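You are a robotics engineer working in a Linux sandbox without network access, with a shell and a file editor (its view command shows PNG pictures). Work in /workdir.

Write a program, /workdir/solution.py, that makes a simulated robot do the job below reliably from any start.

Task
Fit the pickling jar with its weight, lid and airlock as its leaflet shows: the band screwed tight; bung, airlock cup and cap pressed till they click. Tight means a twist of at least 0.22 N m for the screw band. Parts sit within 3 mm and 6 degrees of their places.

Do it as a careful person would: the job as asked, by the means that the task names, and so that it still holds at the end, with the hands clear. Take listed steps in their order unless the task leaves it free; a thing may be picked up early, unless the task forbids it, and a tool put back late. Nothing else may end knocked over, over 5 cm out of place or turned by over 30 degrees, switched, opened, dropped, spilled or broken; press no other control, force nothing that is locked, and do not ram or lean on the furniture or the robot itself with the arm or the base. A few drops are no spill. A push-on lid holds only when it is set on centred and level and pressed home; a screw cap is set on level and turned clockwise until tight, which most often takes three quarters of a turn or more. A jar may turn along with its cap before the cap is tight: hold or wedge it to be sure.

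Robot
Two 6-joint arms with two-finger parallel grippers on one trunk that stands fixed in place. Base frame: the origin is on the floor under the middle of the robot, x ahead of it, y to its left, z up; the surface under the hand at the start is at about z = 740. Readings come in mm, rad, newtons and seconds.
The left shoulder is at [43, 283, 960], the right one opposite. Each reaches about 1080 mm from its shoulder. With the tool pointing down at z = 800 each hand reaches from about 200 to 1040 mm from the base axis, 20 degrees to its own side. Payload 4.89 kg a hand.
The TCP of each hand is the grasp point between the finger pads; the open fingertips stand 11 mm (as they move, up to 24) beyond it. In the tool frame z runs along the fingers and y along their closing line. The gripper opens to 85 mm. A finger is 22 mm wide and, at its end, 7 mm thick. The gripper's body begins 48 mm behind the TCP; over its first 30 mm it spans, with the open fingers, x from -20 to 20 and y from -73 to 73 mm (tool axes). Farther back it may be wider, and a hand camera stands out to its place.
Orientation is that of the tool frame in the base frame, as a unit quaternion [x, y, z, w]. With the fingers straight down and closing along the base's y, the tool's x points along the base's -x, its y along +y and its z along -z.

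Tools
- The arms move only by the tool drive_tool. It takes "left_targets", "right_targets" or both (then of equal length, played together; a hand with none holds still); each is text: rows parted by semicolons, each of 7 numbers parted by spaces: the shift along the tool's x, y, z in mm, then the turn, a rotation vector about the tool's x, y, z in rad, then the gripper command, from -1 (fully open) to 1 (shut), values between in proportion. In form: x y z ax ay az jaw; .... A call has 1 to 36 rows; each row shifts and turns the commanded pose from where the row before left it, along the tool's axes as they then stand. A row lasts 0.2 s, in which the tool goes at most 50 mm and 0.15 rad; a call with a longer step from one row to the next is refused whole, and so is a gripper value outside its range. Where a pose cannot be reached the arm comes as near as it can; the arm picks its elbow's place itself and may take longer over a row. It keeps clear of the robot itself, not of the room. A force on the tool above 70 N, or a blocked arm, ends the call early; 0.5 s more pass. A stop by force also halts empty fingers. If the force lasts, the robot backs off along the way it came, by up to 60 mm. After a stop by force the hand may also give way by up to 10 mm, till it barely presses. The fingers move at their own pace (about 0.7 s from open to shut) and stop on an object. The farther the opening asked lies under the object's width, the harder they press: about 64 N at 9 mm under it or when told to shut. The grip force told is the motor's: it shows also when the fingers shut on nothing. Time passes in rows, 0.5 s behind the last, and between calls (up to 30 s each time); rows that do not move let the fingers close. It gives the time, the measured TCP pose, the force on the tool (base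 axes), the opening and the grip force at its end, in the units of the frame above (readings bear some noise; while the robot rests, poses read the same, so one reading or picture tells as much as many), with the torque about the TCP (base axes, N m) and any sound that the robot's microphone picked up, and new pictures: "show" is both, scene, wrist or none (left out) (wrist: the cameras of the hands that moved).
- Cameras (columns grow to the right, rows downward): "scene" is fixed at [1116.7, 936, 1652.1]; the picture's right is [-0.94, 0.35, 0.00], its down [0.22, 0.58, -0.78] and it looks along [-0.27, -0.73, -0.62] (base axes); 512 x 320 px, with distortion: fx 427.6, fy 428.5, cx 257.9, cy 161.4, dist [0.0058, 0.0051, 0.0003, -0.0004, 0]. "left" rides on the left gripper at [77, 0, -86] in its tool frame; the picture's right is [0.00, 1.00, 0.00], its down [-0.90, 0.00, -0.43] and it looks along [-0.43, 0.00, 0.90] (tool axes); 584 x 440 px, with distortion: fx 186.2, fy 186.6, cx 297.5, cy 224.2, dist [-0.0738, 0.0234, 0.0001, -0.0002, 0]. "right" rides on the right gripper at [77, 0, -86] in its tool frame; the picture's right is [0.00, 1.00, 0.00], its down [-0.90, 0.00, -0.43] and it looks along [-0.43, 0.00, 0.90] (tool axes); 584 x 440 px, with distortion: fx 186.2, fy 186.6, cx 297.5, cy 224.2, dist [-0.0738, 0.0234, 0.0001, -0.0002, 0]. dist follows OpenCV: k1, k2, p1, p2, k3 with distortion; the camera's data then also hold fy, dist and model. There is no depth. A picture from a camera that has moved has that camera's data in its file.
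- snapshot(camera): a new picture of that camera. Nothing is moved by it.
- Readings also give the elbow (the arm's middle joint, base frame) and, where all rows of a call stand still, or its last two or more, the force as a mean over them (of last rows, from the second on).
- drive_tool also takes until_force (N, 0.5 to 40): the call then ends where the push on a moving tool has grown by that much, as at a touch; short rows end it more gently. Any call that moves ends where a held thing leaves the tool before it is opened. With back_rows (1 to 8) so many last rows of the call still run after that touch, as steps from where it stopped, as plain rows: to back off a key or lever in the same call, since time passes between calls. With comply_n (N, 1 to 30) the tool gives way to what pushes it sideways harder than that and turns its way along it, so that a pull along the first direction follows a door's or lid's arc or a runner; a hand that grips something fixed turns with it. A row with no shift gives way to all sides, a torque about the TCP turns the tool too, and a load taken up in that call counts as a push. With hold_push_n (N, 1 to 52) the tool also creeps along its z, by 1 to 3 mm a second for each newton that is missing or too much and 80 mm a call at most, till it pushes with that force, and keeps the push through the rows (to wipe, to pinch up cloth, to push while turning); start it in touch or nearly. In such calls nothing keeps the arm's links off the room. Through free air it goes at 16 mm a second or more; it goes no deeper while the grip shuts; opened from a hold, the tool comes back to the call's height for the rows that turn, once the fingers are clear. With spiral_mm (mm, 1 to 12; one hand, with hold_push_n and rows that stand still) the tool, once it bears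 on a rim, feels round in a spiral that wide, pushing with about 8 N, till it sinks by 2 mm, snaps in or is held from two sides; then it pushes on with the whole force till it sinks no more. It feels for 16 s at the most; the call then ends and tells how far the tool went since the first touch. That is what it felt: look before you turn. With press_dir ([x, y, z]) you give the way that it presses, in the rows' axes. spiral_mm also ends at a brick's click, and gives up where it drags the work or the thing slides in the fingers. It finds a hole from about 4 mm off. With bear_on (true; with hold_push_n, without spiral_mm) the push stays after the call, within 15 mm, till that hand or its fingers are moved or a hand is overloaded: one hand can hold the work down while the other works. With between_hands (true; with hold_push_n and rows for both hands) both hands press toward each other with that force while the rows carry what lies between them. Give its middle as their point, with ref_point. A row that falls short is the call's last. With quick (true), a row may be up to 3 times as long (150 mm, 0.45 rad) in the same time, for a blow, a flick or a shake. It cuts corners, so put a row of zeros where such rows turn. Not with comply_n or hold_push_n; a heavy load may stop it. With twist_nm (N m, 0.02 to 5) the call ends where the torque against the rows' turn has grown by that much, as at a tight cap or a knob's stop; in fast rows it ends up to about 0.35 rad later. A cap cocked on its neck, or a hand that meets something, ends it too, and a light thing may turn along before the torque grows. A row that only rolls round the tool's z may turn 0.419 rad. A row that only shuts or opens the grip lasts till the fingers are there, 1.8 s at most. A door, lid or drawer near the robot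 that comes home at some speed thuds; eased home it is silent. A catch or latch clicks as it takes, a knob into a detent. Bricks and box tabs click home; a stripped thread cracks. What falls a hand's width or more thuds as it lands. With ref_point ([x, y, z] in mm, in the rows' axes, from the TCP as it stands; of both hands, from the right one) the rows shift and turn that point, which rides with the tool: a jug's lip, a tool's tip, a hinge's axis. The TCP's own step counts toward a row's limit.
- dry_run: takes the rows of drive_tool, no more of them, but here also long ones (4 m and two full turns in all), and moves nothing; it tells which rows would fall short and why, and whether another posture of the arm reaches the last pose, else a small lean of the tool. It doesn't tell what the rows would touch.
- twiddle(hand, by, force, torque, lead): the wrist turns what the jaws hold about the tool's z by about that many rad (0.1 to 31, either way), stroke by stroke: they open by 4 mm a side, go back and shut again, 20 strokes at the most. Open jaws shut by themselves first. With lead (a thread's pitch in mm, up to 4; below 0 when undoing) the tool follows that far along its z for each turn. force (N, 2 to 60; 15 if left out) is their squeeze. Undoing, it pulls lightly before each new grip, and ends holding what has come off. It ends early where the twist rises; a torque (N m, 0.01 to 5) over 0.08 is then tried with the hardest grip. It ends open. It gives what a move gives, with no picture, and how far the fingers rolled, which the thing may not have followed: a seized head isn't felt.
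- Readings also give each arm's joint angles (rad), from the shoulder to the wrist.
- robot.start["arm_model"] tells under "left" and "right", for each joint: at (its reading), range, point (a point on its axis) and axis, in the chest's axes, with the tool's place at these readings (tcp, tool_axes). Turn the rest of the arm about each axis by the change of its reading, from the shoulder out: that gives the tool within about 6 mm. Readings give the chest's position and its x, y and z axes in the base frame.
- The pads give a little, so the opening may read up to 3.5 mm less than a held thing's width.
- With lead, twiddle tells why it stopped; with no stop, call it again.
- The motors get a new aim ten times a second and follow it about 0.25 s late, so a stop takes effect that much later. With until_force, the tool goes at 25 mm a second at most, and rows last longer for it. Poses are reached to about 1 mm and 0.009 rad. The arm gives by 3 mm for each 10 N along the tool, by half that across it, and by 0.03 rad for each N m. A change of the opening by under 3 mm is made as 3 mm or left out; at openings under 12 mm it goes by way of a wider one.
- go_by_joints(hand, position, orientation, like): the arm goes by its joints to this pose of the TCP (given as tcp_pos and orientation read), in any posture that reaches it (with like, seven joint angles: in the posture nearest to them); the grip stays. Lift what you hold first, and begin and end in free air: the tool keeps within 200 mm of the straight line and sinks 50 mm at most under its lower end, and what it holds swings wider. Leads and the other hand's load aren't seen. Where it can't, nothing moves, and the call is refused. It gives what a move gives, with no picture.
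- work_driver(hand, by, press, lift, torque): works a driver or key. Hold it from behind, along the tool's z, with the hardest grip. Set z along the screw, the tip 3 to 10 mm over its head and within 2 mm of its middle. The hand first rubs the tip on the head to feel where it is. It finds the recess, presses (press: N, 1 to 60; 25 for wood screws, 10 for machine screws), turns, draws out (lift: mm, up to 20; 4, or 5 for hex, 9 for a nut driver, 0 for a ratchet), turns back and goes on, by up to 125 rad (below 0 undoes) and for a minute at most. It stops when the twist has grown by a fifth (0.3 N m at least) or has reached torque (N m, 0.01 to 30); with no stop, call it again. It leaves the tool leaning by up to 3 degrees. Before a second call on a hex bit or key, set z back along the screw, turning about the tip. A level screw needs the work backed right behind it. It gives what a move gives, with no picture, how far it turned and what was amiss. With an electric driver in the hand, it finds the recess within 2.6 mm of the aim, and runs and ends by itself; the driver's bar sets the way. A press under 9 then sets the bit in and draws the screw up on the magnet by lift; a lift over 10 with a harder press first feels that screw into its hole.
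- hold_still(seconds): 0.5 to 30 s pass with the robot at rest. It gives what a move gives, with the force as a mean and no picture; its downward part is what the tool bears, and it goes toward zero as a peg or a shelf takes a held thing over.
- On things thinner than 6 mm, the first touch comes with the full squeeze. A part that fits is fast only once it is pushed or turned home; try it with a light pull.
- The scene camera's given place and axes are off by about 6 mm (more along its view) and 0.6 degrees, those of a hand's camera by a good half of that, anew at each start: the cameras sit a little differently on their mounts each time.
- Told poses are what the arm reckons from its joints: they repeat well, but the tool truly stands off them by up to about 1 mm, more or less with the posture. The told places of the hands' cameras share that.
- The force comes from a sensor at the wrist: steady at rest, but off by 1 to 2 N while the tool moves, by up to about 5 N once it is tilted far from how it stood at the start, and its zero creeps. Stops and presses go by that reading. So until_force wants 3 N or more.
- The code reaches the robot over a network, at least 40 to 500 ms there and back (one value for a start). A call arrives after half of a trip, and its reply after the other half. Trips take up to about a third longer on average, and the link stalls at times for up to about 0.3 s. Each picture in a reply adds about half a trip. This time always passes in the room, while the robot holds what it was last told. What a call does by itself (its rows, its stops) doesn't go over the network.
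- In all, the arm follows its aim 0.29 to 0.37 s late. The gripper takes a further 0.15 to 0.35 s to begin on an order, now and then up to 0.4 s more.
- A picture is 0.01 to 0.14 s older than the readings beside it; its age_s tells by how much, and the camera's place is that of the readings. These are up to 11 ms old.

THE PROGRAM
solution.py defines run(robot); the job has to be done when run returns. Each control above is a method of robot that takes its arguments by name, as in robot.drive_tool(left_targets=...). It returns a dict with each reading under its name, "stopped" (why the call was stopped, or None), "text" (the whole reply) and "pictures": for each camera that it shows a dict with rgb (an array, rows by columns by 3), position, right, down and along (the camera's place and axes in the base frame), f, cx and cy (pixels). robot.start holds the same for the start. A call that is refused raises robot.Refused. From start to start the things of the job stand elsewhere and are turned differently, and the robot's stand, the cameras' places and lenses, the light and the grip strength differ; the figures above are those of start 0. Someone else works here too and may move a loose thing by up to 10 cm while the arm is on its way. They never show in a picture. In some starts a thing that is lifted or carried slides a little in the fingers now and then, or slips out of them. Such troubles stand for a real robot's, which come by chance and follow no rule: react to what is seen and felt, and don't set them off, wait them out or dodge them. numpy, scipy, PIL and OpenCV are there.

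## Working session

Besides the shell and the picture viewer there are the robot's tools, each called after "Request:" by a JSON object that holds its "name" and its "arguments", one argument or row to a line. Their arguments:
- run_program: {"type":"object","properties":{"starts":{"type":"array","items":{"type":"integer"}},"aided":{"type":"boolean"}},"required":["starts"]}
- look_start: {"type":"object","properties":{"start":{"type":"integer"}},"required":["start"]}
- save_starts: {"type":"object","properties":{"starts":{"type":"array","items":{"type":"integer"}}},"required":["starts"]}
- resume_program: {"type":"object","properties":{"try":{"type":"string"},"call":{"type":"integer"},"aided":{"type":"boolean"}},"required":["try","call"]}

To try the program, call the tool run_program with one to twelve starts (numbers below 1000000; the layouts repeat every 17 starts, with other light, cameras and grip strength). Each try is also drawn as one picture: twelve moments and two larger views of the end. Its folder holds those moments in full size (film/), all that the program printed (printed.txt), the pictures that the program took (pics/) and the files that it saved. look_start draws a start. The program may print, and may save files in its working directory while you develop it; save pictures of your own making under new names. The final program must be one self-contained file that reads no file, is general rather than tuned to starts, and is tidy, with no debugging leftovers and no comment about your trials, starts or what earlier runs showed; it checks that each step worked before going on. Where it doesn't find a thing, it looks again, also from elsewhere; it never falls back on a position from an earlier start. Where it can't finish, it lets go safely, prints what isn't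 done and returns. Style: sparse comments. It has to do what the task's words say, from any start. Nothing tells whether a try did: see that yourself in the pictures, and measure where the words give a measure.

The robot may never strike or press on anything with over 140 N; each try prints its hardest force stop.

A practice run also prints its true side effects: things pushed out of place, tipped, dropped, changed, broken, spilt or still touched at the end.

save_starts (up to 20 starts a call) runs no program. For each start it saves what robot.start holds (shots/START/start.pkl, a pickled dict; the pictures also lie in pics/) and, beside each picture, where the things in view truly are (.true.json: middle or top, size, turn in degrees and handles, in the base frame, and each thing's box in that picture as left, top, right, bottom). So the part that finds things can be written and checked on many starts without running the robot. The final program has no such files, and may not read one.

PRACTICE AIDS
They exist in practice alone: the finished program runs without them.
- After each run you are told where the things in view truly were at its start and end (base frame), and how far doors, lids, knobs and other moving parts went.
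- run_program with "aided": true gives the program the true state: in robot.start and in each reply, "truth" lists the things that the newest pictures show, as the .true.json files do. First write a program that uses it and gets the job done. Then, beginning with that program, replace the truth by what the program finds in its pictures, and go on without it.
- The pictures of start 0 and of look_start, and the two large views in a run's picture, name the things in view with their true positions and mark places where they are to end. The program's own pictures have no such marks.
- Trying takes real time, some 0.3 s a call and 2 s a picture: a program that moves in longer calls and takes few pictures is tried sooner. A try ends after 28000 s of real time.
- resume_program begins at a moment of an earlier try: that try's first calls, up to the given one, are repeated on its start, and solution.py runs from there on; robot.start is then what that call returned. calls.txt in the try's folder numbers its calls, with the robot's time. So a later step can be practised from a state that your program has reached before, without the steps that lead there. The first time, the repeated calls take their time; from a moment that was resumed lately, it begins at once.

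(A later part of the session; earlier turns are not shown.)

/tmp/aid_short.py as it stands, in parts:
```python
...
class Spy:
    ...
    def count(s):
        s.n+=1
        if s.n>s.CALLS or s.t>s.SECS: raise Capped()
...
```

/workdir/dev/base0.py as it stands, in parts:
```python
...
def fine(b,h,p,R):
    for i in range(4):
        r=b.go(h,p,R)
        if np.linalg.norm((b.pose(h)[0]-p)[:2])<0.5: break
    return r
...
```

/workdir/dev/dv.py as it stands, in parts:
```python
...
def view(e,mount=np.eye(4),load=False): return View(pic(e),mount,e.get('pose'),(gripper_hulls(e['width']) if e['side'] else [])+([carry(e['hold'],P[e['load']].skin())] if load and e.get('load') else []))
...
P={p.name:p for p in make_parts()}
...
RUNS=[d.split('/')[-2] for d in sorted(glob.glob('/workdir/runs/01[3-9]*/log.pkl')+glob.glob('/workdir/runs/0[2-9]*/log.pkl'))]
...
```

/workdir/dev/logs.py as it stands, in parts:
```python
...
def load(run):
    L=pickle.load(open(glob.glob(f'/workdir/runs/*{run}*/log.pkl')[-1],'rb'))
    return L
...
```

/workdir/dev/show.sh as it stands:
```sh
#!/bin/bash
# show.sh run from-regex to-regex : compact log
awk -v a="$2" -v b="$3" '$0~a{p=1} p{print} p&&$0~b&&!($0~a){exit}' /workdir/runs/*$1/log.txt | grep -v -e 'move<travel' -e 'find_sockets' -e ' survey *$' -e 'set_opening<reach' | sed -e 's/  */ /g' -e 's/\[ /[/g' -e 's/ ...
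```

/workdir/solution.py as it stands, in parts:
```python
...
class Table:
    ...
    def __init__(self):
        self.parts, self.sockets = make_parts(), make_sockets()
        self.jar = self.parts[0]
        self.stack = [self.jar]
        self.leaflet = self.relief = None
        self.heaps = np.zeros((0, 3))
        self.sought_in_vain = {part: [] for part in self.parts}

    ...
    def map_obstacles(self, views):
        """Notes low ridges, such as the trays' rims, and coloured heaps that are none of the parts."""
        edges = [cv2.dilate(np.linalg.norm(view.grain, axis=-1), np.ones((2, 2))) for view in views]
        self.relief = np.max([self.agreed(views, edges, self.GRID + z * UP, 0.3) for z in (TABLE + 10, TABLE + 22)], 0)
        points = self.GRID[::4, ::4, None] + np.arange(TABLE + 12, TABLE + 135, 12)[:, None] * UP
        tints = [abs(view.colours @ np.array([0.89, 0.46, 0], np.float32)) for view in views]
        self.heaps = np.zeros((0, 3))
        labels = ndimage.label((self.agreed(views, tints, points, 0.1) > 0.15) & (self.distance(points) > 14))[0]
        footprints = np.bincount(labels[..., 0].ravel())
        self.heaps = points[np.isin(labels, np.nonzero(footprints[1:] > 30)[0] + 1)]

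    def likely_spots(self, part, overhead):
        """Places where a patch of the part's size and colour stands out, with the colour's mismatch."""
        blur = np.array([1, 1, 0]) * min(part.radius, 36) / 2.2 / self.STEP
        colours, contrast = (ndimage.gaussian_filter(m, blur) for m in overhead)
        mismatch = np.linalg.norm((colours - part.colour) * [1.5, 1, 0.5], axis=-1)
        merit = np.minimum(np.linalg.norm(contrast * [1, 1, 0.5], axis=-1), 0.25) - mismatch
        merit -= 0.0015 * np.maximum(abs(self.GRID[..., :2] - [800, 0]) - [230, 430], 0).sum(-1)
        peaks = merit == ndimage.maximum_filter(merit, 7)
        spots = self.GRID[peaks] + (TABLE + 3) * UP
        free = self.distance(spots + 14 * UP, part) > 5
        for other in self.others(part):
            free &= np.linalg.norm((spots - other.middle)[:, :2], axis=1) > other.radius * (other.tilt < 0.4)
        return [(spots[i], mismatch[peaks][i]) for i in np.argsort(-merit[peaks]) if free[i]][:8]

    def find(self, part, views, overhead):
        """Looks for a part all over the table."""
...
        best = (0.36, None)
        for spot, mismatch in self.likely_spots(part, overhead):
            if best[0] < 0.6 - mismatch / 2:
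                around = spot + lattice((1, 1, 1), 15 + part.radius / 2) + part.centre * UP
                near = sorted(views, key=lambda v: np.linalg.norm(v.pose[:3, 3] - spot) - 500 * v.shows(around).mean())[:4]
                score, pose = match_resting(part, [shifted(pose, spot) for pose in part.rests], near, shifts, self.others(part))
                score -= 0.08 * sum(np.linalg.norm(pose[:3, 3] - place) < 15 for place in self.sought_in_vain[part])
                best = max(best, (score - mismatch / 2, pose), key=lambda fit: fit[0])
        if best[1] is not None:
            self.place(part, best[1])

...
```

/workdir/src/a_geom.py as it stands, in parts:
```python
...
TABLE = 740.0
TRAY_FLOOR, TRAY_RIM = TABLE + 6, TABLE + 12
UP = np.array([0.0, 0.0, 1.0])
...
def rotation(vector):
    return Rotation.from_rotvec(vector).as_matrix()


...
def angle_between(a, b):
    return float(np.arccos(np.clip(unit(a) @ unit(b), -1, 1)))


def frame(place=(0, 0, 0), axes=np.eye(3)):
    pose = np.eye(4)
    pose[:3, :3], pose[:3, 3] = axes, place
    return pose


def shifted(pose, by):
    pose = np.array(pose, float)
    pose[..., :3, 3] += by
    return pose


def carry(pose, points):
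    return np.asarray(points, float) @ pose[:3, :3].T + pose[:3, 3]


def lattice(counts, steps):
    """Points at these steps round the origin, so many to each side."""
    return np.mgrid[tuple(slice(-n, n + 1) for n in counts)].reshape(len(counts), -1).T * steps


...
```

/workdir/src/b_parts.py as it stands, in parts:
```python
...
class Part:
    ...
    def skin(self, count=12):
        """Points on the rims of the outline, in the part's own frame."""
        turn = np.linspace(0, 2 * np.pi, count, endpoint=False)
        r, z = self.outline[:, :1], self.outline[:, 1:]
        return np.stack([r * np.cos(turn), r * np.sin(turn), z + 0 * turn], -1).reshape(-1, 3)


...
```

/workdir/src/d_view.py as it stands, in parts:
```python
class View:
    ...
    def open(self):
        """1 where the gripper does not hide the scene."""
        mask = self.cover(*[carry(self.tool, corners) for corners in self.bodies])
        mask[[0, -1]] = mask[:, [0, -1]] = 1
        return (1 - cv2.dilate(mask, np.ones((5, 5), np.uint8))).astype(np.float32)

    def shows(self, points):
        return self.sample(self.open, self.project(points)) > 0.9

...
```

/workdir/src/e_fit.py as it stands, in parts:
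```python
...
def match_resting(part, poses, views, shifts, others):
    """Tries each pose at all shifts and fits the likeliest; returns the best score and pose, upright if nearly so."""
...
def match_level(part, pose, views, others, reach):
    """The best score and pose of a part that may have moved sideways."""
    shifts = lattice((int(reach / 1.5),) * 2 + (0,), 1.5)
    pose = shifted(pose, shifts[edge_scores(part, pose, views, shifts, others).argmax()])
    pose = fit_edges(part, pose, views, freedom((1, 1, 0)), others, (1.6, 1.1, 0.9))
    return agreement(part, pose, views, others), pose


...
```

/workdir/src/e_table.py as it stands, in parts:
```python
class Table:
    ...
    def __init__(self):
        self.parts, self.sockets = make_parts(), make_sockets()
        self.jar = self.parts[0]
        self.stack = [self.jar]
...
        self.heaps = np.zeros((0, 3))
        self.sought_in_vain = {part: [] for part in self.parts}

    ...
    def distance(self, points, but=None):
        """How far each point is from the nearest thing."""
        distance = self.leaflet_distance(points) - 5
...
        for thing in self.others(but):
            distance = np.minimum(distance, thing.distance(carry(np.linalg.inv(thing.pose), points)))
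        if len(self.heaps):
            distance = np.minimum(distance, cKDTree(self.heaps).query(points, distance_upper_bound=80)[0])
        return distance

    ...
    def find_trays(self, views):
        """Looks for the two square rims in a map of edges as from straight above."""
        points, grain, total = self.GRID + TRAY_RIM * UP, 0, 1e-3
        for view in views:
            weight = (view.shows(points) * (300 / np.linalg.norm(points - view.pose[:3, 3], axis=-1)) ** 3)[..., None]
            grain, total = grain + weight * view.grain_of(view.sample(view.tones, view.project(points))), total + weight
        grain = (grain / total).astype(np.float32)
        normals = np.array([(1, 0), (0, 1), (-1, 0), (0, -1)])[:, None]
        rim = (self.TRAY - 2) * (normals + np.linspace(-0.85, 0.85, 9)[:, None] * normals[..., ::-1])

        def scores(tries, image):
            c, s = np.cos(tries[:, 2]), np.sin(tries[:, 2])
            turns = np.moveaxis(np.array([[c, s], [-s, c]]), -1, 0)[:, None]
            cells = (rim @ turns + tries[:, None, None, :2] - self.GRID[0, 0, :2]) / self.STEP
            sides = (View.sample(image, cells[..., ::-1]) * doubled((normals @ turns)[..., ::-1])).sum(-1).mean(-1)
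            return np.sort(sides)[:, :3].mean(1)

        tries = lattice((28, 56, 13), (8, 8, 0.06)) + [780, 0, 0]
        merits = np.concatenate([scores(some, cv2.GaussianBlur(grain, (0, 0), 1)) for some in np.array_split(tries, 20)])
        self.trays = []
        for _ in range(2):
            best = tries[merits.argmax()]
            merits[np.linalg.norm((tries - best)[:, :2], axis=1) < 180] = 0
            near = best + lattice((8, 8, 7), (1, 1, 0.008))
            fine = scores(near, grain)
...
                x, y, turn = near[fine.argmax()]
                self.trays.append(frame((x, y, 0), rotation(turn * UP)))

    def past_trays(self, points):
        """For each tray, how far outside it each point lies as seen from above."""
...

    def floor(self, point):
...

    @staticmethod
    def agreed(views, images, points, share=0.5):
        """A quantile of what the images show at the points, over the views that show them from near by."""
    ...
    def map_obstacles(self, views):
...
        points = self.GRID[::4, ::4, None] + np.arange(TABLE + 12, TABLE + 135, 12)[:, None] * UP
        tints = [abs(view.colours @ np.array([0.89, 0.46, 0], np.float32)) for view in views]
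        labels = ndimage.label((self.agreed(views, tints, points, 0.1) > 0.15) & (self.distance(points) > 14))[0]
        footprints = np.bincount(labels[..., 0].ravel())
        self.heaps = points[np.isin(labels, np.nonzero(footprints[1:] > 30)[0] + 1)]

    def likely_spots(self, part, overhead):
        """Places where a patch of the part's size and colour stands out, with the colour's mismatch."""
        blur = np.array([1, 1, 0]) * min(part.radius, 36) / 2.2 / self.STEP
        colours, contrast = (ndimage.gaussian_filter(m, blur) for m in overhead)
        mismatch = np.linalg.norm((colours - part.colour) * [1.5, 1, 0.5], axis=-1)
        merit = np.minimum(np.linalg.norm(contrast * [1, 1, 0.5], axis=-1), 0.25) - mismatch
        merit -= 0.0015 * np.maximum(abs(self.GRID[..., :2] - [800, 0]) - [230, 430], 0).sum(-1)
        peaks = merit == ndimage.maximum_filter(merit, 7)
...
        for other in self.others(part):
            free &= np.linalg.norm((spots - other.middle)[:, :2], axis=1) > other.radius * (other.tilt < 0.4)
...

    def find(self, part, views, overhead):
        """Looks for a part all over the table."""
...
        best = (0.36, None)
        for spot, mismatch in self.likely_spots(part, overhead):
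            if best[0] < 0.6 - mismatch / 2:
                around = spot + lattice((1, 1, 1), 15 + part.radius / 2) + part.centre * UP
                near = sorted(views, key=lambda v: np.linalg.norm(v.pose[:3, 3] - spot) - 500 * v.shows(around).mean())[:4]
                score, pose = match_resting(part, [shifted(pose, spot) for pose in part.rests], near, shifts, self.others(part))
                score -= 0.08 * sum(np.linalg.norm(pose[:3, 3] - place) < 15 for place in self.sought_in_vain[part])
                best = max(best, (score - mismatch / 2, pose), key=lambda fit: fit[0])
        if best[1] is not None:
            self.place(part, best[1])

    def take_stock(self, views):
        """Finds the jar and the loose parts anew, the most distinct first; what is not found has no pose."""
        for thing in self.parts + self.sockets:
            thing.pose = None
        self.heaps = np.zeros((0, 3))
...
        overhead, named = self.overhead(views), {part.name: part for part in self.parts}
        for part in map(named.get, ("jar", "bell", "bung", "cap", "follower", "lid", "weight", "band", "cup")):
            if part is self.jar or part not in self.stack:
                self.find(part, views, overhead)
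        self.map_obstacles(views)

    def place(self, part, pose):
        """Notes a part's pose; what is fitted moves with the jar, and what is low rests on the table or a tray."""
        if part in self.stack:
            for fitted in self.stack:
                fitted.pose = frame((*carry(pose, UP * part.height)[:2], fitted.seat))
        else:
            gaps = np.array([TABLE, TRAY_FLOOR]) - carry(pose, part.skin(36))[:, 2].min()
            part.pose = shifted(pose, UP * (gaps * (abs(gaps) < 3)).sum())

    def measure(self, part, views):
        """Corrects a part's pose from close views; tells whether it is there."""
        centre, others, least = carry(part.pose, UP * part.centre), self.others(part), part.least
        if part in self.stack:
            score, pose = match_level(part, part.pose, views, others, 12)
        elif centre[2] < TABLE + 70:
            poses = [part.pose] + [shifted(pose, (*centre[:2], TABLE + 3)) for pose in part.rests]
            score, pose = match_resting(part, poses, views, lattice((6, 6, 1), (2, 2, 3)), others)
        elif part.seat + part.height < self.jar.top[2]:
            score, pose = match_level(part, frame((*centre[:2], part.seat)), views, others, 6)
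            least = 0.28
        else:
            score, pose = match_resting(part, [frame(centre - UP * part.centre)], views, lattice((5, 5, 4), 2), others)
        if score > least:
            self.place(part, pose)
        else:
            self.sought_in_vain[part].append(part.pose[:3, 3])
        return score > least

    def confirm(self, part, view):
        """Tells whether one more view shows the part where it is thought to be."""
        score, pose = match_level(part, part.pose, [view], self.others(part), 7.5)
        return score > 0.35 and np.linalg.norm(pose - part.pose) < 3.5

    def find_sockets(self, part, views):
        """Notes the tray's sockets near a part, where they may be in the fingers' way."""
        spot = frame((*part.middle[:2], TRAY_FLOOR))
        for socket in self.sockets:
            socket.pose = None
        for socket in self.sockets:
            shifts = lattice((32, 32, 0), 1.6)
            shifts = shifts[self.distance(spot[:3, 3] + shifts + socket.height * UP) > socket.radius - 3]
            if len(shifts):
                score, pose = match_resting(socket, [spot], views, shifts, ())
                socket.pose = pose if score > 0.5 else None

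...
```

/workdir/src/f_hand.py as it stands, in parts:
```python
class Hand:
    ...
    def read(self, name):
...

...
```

```bash
cd /workdir && grep -n "LOG\|relief\|clutter\|note_bump\|drift" src/*.py && python3 - <<'E'
def sub(f,a,b):
    s=open(f).read(); assert s.count(a)==1,(f,s.count(a),a); open(f,'w').write(s.replace(a,b))
T='src/e_table.py'; J='src/g_job.py'
sub(T,"            LOG.append(fine.max())\n            if fine.max() > 0.2:","            if fine.max() > 0.45:")
sub(T,"        self.leaflet = self.relief = None\n","        self.leaflet, self.trays = None, []\n")
sub(T,"""        for thing in self.others(but):
            distance = np.minimum(distance, thing.distance(""","""        for past in self.past_trays(points):
            distance = np.minimum(distance, np.hypot(np.maximum(abs(past + 2) - 2, 0), np.maximum(points[..., 2] - TRAY_RIM, 0)))
        for thing in self.others(but):
            distance = np.minimum(distance, thing.distance(""")
sub(T,'''    def floor(self, point):
        return TRAY_FLOOR if any(past < 0 for past in self.past_trays(point)) else TABLE
''','''    def floor(self, point):
        """The point on the table or a tray that lies under the given one."""
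        return np.array([*point[:2], TRAY_FLOOR if any(past < 0 for past in self.past_trays(point)) else TABLE])
''')
sub(T,'''        """Notes low ridges, such as the trays' rims, and coloured heaps that are none of the parts."""
        edges = [cv2.dilate(np.linalg.norm(view.grain, axis=-1), np.ones((2, 2))) for view in views]
        self.relief = np.max([self.agreed(views, edges, self.GRID + z * UP, 0.3) for z in (TABLE + 10, TABLE + 22)], 0)
''','''        """Notes coloured heaps that are none of the parts."""
''')
sub(T,"""        self.heaps = np.zeros((0, 3))
        labels =""","""        labels =""")
sub(T,"""        spots = self.GRID[peaks] + (TABLE + 3) * UP
        free = self.distance(spots + 14 * UP, part) > 5
""","""        spots = self.GRID[peaks] + (TABLE + 18) * UP
        free = self.distance(spots, part) > 5
""")
sub(T,"return [(spots[i], mismatch[peaks][i]) for i in np.argsort(-merit[peaks]) if free[i]][:8]","return [(self.floor(spots[i]), mismatch[peaks][i]) for i in np.argsort(-merit[peaks]) if free[i]][:8]")
sub(T,"""        shifts = np.vstack([lattice([int(3 + part.radius ** 2 / 100)] * 2 + [0], 2.4) + z * UP for z in (-3, 3)])
""","""        shifts = lattice([int(3 + part.radius ** 2 / 100)] * 2 + [1], (2.4, 2.4, 4))
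""")
sub(T,"""            thing.pose = None
        overhead, named""","""            thing.pose = None
        self.heaps = np.zeros((0, 3))
        self.find_trays(views)
        overhead, named""")
s=open(T).read(); a=s.index('    def place('); b=s.index('    def find_sockets(')
s=s[:a]+'''    def place(self, part, pose):
        """Notes a part's pose; what is fitted moves with the jar, and what nearly rests on the table or a tray does so."""
        if part in self.stack:
            for fitted in self.stack:
                fitted.pose = frame((*carry(pose, UP * part.height)[:2], fitted.seat))
            return
        centre = carry(pose, UP * part.centre)
        rest = min(part.rests, key=lambda rest: abs(rest[2, 2] - pose[2, 2]) + 0.01 * angle_between(rest[:3, 2], pose[:3, 2]))
        heading = np.arctan2(*pose[1::-1, 2]) - np.arctan2(*rest[1::-1, 2])
        rest = frame(self.floor(centre), rotation(heading * UP)) @ rest
        near = angle_between(rest[:3, 2], pose[:3, 2]) < 0.09 and abs(carry(rest, UP * part.centre) - centre)[2] < 6.5
        part.pose = rest if near else pose

    def measure(self, part, views, reach=10):
        """Corrects a part's pose from close views; returns the height at which it was seen, less the one noted, or None."""
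        centre, others, least = carry(part.pose, UP * part.centre), self.others(part), part.least
        if part in self.stack:
            score, pose = match_level(part, part.pose, views, others, 12)
        elif centre[2] < TABLE + 70:
            poses = [part.pose] + [shifted(pose, self.floor(centre)) for pose in part.rests]
            score, pose = match_resting(part, poses, views, lattice((6, 6, 1), (2, 2, 3)), others)
        else:
            poses = [frame(centre - UP * part.centre)]
            score, pose = match_resting(part, poses, views, lattice((5, 5, 4), 2), others)
        return score > least

    def confirm(self, part, view):
        """Tells whether one more view shows the part where it is thought to be, unless the gripper hides it."""
        score, pose = match_level(part, part.pose, [view], self.others(part), 7.5)
        return (score > 0.35 and np.linalg.norm(pose - part.pose) < 3.5) or view.shows(carry(part.pose, part.skin())).mean() < 0.4

'''+s[b:]
open('/tmp/e_table_draft.py','w').write(s)
E
cat > /tmp/c1.py <<'E'
exec(open('/workdir/dev/dv.py').read())
R={}
for run in RUNS:
    if not run.startswith('016'): continue
    for e in load(run):
        w=e['tag'].split()
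        if w[0] in('approach','held'): R.setdefault((w[1],w[0]),[]).append(view(e,e['mount']).shows(carry(e['poses'][w[1]],P[w[1]].skin())).mean())
for k,v in sorted(R.items()): print(k,np.sort(v).round(2)[:6],np.round(np.median(v),2))
E
OMP_NUM_THREADS=1 python3 /tmp/c1.py; grep -h 'M measure' runs/016*/log.txt | awk '{n=$3; s=$4; if(n=="follower"||n=="weight") print}' | sed 's/  */ /g' | awk '{print $3,$4,$0}' | grep -E ' 8[345][0-9]\.?[0-9]*\] tilt' | cut -d' ' -f1,2,7- | sort | head -30
```

```text
src/e_table.py:14:        self.leaflet = self.relief = None
src/e_table.py:83:            LOG.append(fine.max())
src/e_table.py:117:        self.relief = np.max([self.agreed(views, edges, self.GRID + z * UP, 0.3) for z in (TABLE + 10, TABLE + 22)], 0)
src/e_table.py:212:    def clutter(self, centres, radii):
src/e_table.py:215:        return (low * np.maximum(self.relief[self.cells(centres)] - 0.4, 0)).max(-1)
src/e_table.py:217:    def note_bump(self, point):
src/e_table.py:218:        self.relief += 2 * (np.linalg.norm((self.GRID - point)[..., :2], axis=-1) < 7)
src/e_table.py:225:        cost += 600 * ndimage.uniform_filter(1.0 * (self.relief > 0.7), 90 // self.STEP)[self.cells(spots)]
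src/g_job.py:94:        cost = 2 * np.maximum(10 - room.min(0), 0) + 0.5 * np.maximum(25 - room[-1], 0) + 30 * self.table.clutter(centres[0], radii)
src/g_job.py:134:                    self.table.note_bump(carry(pose, (0, side * (hand.opening / 2 + 4), fingertip(hand.opening))))
src/g_job.py:159:        if drift(part, hand.hold, hand.sight, view) > 0.9:
('band', 'approach') [1. 1. 1. 1. 1. 1.] 1.0
('band', 'held') [0.88 0.89 0.89 0.89 0.89 0.89] 0.89
('bell', 'approach') [1. 1. 1. 1. 1. 1.] 1.0
('bell', 'held') [0.86 0.86 0.88 0.88 0.88 0.88] 0.88
('bung', 'approach') [1. 1. 1. 1. 1. 1.] 1.0
('bung', 'held') [0.68 0.71 0.71 0.71 0.71 0.71] 0.72
('cap', 'approach') [1. 1. 1. 1. 1. 1.] 1.0
('cap', 'held') [0.83 0.83 0.83 0.85 0.85 0.85] 0.86
('cup', 'approach') [0.71 0.73 0.74 0.81 1.   1.  ] 1.0
('cup', 'held') [0.35 0.35 0.4  0.73 0.73 0.74] 0.9
('follower', 'approach') [0.92 0.94 0.94 0.94 0.94 0.94] 0.94
('follower', 'held') [0.69 0.71 0.71 0.72 0.74 0.74] 0.74
('jar', 'approach') [0.73 0.75 0.76 0.76 0.76 0.76] 0.76
('lid', 'approach') [0.89 0.89 0.9  0.9  0.9  0.9 ] 0.9
('lid', 'held') [0.67 0.68 0.68 0.68 0.69 0.69] 0.69
('weight', 'approach') [1. 1. 1. 1. 1. 1.] 1.0
('weight', 'held') [0.83 0.85 0.88 0.88 0.88 0.88] 0.9
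follower -0.01 -0.01 [648.5 -36.2 852.2] tilt 0 ERR [-25.5 4.8 -42.8] 0
follower -0.01 -0.01 [649.1 -36.8 852.2] tilt 0 ERR [-24.9 4.2 -42.8] 0
follower 0.31 0.31 [655.8 -37.7 852.2] tilt 0 ERR [-18.2 3.3 -42.8] 0
follower 0.68 0.68 [649.4 -38.8 852.2] tilt 0 ERR [0.4 1.2 0.2] 0
```

```bash
cd /workdir && for f in runs/016*/log.txt; do echo -n "${f:14:3} "; awk '/ over /{c[$6]++} END{for(k in c) if(c[k]>1) printf "%s:%d ",k,c[k]; print ""}' $f; done; dev/show.sh 016_start308 'FITTED bung' 'does not go' | grep -v -e settle -e 'move<set_on' | head -34; for r in 312 313 315 317 318 319 320 321 322; do dev/show.sh 016_start$r 'FITTED bung' 'FITTED cup' | grep -A1 'over cup' | grep drift | head -1;  done
```

```text
306 
308 cup:21 
312 bung:20 lid:2 band:3 
313 cap:2 
315 cap:2 
316 follower:2 band:4 
317 lid:2 cup:9 band:7 
318 bell:11 cap:49 cup:9 band:4 
319 cap:4 
320 bell:7 band:5 
321 cup:6 
322 cap:2 
FITTED bung 535.2
P96 c338 541.3 r inspect cup ([635.0, 175.0, 763.0], 90, [743.0, 783.0]) 
P97 c340 542.8 r inspect cup ([635.0, 175.0, 763.0], 90, [743.0, 783.0]) 
 M measure cup 0.55 [635.8 176. 762.9] tilt 89 ERR [0.8 1. -0.1] -1
P98 c343 548.2 r inspect cup ([635.0, 175.0, 763.0], 90, [743.0, 783.0]) 
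P99 c345 549.3 r inspect cup ([635.0, 175.0, 763.0], 90, [743.0, 783.0]) 
 M measure cup 0.64 [635.4 176.7 762.7] tilt 89 ERR [0.4 1.7 -0.3] -1
 c347 554.1 r grasp<pick<lay_clear [665.1 178.2 810.3] F [0.2 0.8 0.8] T-0.01 w18.9/0 
P100 c348 554.1 r approach cup ([635.0, 175.0, 763.0], 90, [743.0, 783.0]) 
 M confirm cup 0.47 [636. 176.7 763.4] tilt 89 ERR [1. 1.7 0.4] -1
 c349 557.5 r grasp<pick<lay_clear [666.1 176.8 781.2] F [0.9 0.8 0.7] T0.00 w18.9/0 
 c354 562.7 r set_opening<grasp<pick [665.5 177.5 782.2] F [0.6 0.2 0.2] T0.00 w8.1/51 
P101 c355 562.7 r held cup ([635.0, 176.0, 763.0], 90, [743.0, 782.0]) 
 M confirm cup 0.48 [635.8 177.1 763.4] tilt 89 ERR [0.8 1.1 0.4] -1
 c356 564.5 r move<pick<lay_clear [665. 178.1 826.9] F [0.3 0.3 -0.1] T-0.02 w7.5/51 
 c358 570.8 r move<set_down<lay_clear [750.5 -82.7 790.8] F [0.1 0.8 0.7] T0.01 w7.5/50 
 c359 574.0 r shift<set_down<lay_clear [750.5 -82.9 776.9] F [0.3 0. 0.1] T0.00 w7.5/51 STOP forc 
 c360 575.3 r set_opening<release<set_down [750.5 -82.9 776.9] F [0.1 0.3 0.2] T-0.01 w18.3/0 
 c361 577.6 r move<release<set_down [749.7 -83.1 867.9] F [0.6 0.7 0.] T-0.02 w18.3/0 
P102 c364 581.2 r inspect cup ([751.0, -53.0, 757.0], 90, [737.0, 777.0]) 
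P103 c366 582.7 r inspect cup ([751.0, -53.0, 757.0], 90, [737.0, 777.0]) 
 M measure cup 0.64 [751.7 -52.9 757.3] tilt 87 ERR [0.7 0.1 0.3] -3
 c368 586.9 r grasp<pick<fetch [752.1 -31.5 802.2] F [0.9 0.9 0.3] T-0.06 w45.3/0 
P104 c369 586.9 r approach cup ([751.0, -53.0, 757.0], 90, [737.0, 777.0]) 
 M confirm cup 0.57 [751.2 -53.4 757.6] tilt 87 ERR [0.2 -0.4 0.6] -3
 c370 590.5 r grasp<pick<fetch [752.2 -31.2 771.6] F [0.8 1. 0.3] T-0.05 w45.3/0 
 c375 596.2 r set_opening<grasp<pick [751.7 -31.3 771.9] F [0.6 0.7 -0.5] T-0.03 w33.3/50 
P105 c376 596.2 r held cup ([752.0, -54.0, 757.0], 90, [737.0, 777.0]) 
 M confirm cup 0.47 [753.1 -54.8 757.6] tilt 87 ERR [1.1 -0.8 0.6] -3
 c377 598.0 r move<pick<fetch [751.6 -31.3 817.2] F [0.6 0.7 -0.4] T-0.05 w33.3/50 
P106 c379 603.0 r inspect bung ([608.0, -77.0, 890.0], 0, [880.0, 901.0]) 
P107 c381 605.9 r inspect bung ([608.0, -77.0, 890.0], 0, [880.0, 901.0]) 
 M measure bung 0.74 [609.5 -77.6 890.4] tilt 0 ERR [1.5 -0.6 0.4] 0
P108 c384 609.2 r over cup ([609.0, -78.0, 947.0], 2, [913.0, 980.0]) 
 drift 0.86 [650.3 -38.1 947.1] tilt 0 ERR [-0.7 0.9 0.1] -1
 drift 0.13 [824.2 10.4 947.3] tilt 0 ERR [-0.8 0.4 0.3] -1
 drift 0.25 [832.7 107.7 946.7] tilt 0 ERR [-0.3 0.7 -0.3] 0
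 drift 0.51 [743.5 -30.2 946.4] tilt 0 ERR [-0.5 -0.2 1.4] -1
 drift 0.96 [710.2 -42.9 946.] tilt 0 ERR [0.2 0.1 -1.] -1
 drift 0.17 [741.8 -3.3 946.2] tilt 0 ERR [-0.2 0.7 0.2] -1
 drift 0.32 [841.7 -18.3 946.7] tilt 0 ERR [-0.3 0.7 -0.3] -1
 drift 0.36 [685.3 62.2 946.3] tilt 0 ERR [-0.7 -0.8 -1.7] -2
 drift 0.32 [714.7 -99.7 946.2] tilt 0 ERR [-0.3 0.3 -0.8] -1
```

```bash
cd /workdir && wc -l src/*.py dev/*.py && cat src/a_geom.py src/b_parts.py
```

```text
   90 src/a_geom.py
  114 src/b_parts.py
   85 src/c_kin.py
  137 src/d_view.py
  131 src/e_fit.py
  227 src/e_table.py
  163 src/f_hand.py
  391 src/g_job.py
   87 dev/aid1.py
   66 dev/aid2.py
   71 dev/base0.py
    7 dev/cam.py
   45 dev/dv.py
   62 dev/fake.py
    9 dev/lay.py
   25 dev/logs.py
   14 dev/mont.py
    7 dev/pl.py
   22 dev/t_held.py
   11 dev/t_kin.py
   21 dev/t_mount.py
   16 dev/t_slides.py
   21 dev/t_stock.py
    7 dev/t_tray.py
 1829 total
"""Fits the pickling jar: follower, weight, lid, band, bung, airlock cup, bell and cap.

Lengths are in mm and angles in rad; places are in the base frame unless a name says otherwise.
"""
from contextlib import suppress
from dataclasses import dataclass
from functools import cache, cached_property
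from itertools import combinations, pairwise

import cv2
import numpy as np
from scipy import ndimage, optimize
from scipy.spatial import ConvexHull, cKDTree
from scipy.spatial.transform import Rotation

TABLE = 740.0
TRAY_FLOOR, TRAY_RIM = TABLE + 6, TABLE + 12
UP = np.array([0.0, 0.0, 1.0])
DOWN = np.diag([-1.0, 1.0, -1.0])
FULL_OPENING = 85.2
CAMERA = np.array([[0, -0.903, -0.43, 77], [1, 0, 0, 0], [0, -0.43, 0.903, -86], [0, 0, 0, 1]])


class Trouble(Exception):
    """A step did not work."""


class Lost(Trouble):
    """A part is not where it was thought to be."""


class Cramped(Trouble):
    """No hand can get at a part."""


def unit(v):
    v = np.asarray(v, float)
    return v / np.maximum(np.linalg.norm(v, axis=-1, keepdims=True), 1e-9)


def rotation(vector):
    return Rotation.from_rotvec(vector).as_matrix()


def rotation_vector(matrix):
    return Rotation.from_matrix(matrix).as_rotvec()


def angle_between(a, b):
    return float(np.arccos(np.clip(unit(a) @ unit(b), -1, 1)))


def frame(place=(0, 0, 0), axes=np.eye(3)):
    pose = np.eye(4)
    pose[:3, :3], pose[:3, 3] = axes, place
    return pose


def shifted(pose, by):
    pose = np.array(pose, float)
    pose[..., :3, 3] += by
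    return pose


def carry(pose, points):
    return np.asarray(points, float) @ pose[:3, :3].T + pose[:3, 3]


def lattice(counts, steps):
    """Points at these steps round the origin, so many to each side."""
    return np.mgrid[tuple(slice(-n, n + 1) for n in counts)].reshape(len(counts), -1).T * steps


def axis_frame(foot, axis):
    """A frame at foot whose z is axis."""
    axis = unit(axis)
    x = unit(np.cross([0, 1, 0] if abs(axis[1]) < 0.9 else [1, 0, 0], axis))
    return frame(foot, np.column_stack([x, np.cross(axis, x), axis]))


def tool_axes(yaw, lean=0.0):
    """Fingers down; a positive lean lowers the camera's side."""
    return rotation([0, 0, yaw]) @ rotation([0, -lean, 0]) @ DOWN


def fingertip(opening):
    """How far the fingertips stand beyond the TCP."""
    return np.sqrt(57.3 ** 2 - (36.8 - (FULL_OPENING - opening) / 2) ** 2) - 32.9


@dataclass
class Grip:
    """Fingers this far apart, whose tips reach inset past the point of a part's axis at height."""

    width: float
    height: float
    inset: float
    slack: float = 11  # how much wider they open

    def hold(self, degrees):
        """The part's pose in the tool frame when the fingers lean so far from its axis."""
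        lean = np.radians(degrees)
        pad = [np.clip(9 * np.sin(lean), -6, 6) * (abs(degrees) < 50), 0, fingertip(self.width) - self.inset]
        axes = tool_axes(0, lean)
        return np.linalg.inv(frame(UP * self.height - axes @ pad, axes))


@dataclass(eq=False)
class Part:
    """A round thing, whose pose has its origin at the foot and its z along the axis."""

    name: str
    colour: tuple  # as in View.colours, the brightness relative to the wood's
    outline: list  # half a section, anticlockwise, as (radius, height)
    seat: float = TABLE  # height of the foot when fitted
    entry: float = TABLE  # height of the foot where it first meets the part below
    entered: float = TABLE  # a foot lower than this has found its way in
    grip: Grip = None
    clear: bool = False
    least: float = 0.42  # the agreement with close views at which it counts as seen
    pose: np.ndarray = None

    BORDER = 30

    def __post_init__(self):
        self.outline = np.array(self.outline, float)
        self.radius, self.height = self.outline.max(0)
        self.rims = [(r, z) for r, z in self.outline if r > 0]
        self.flanks = [(a, b) for a, b in pairwise(self.outline) if b[1] > a[1]]
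        solid = np.zeros((int(4 * (self.height + 2 * self.BORDER)) + 1, int(4 * (self.radius + self.BORDER)) + 1), np.uint8)
        cv2.fillPoly(solid, [np.round(4 * (self.outline + [0, self.BORDER])).astype(np.int32)], 1)
        self.field = (ndimage.distance_transform_edt(1 - solid) - ndimage.distance_transform_edt(solid)) / 4

    @cached_property
    def centre(self):
        """The height of the centre of mass."""
        heights, radii = np.nonzero(self.field < 0)
        return np.average(heights, weights=radii) / 4 - self.BORDER

    @cached_property
    def rests(self):
        """Poses in which it can rest with its centre over the origin; upright comes first."""
        corners = np.vstack([self.outline, self.outline * [-1, 1]]) - [0, self.centre]
        poses = [frame()]
        for (a, b), (out, up, depth) in zip(corners[(hull := ConvexHull(corners)).simplices], hull.equations):
            alike = up < -0.99 or (up > 0.99 and abs(self.centre - self.height / 2) < 0.5)
            if self.grip and out > -0.01 and not alike and a @ (b - a) < 0 < b @ (b - a):
                lying = frame(-depth * UP, rotation([0, np.arctan2(out, -up), 0])) @ frame(-self.centre * UP)
                poses += [frame(axes=rotation(turn * UP)) @ lying for turn in np.arange(24 if out > 0.01 else 1) * np.pi / 12]
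        return poses

    @property
    def top(self):
        return carry(self.pose, [0, 0, self.height])

    @property
    def middle(self):
        return carry(self.pose, [0, 0, self.height / 2])

    @property
    def tilt(self):
        return angle_between(self.pose[:3, 2], UP)

    def distance(self, points):
        """Signed distance to the surface from points in the part's own frame."""
        r, z = np.hypot(points[..., 0], points[..., 1]), points[..., 2]
        near_r, near_z = np.minimum(r, self.radius + self.BORDER), np.clip(z, -self.BORDER, self.height + self.BORDER)
        near = self.field[(4 * (near_z + self.BORDER)).astype(int), (4 * near_r).astype(int)]
        return near + np.hypot(r - near_r, z - near_z)

    def skin(self, count=12):
        """Points on the rims of the outline, in the part's own frame."""
        turn = np.linspace(0, 2 * np.pi, count, endpoint=False)
        r, z = self.outline[:, :1], self.outline[:, 1:]
        return np.stack([r * np.cos(turn), r * np.sin(turn), z + 0 * turn], -1).reshape(-1, 3)


def make_sockets():
    """The rings on the airlock's tray."""
    return [Part("wide socket", None, [(7.7, 0), (12.3, 0), (12.3, 11), (7.7, 11)]),
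            Part("tall socket", None, [(4.3, 0), (9.3, 0), (9.3, 17), (4.3, 17)])]


def make_parts():
    """The jar, then its parts in the leaflet's order."""
    return [
        Part("jar", (0.01, -0.45, 0.06),
             [(0, 0), (45, 0), (45, 88), (26.5, 112), (26.5, 135), (23.5, 135), (23.5, 112), (42, 88), (0, 88)], clear=True),
        Part("follower", (-0.42, -0.65, -0.1), [(0, 0), (22, 0), (22, 3), (5, 3), (5, 40.5), (0, 40.5)],
             832, 875, 837, Grip(10, 35.5, 5.5, 6)),
        Part("weight", (0.05, -0.02, -0.25), [(7.3, 0), (21, 0), (21, 26), (7.3, 26)], 836, 875, 866, Grip(42, 21.5, 4.5)),
        Part("lid", (0.02, -0.03, 0.2), [(7.8, 0), (22, 0), (22, 6), (26.5, 6), (26.5, 8.3), (13.3, 8.3), (13.3, 21), (7.8, 21)],
             869, 875, 872, Grip(26.6, 16.5, 4.5), least=0.57),
        Part("band", (0.17, -0.45, -0.45), [(27, 0), (29.2, 0), (29.2, 16), (19.8, 16), (19.8, 14), (27, 14)],
             864, 878, 872, Grip(58.5, 10.5, 5.5)),
        Part("bung", (0.72, -0.32, -0.7), [(4.2, 0), (7.5, 0), (8.5, 11), (12.3, 11), (12.2, 20.7), (4.2, 20.7)],
             880, 890, 889, Grip(24.6, 16.5, 4.5)),
        Part("cup", (0.04, -0.05, 0.14), [(0, 0), (3.7, 0), (3.7, 18.3), (17, 18.3), (17, 66.4), (15.5, 66.4), (15.5, 20), (0, 20)],
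             883, 901, 893, Grip(34, 48, 8), clear=True),
        Part("bell", (-0.48, 0.38, -0.3), [(10.5, 0), (12, 0), (12, 40.4), (0, 40.4), (0, 39), (10.5, 39)],
             904, 949, 925, Grip(24, 36.5, 4.5)),
        Part("cap", (0.17, -1.1, 0.1), [(17.5, 0), (20, 0), (20, 12.8), (0, 12.8), (0, 11), (17.5, 11)],
             941, 949, 945, Grip(40, 8.5, 4.5)),
    ]
```

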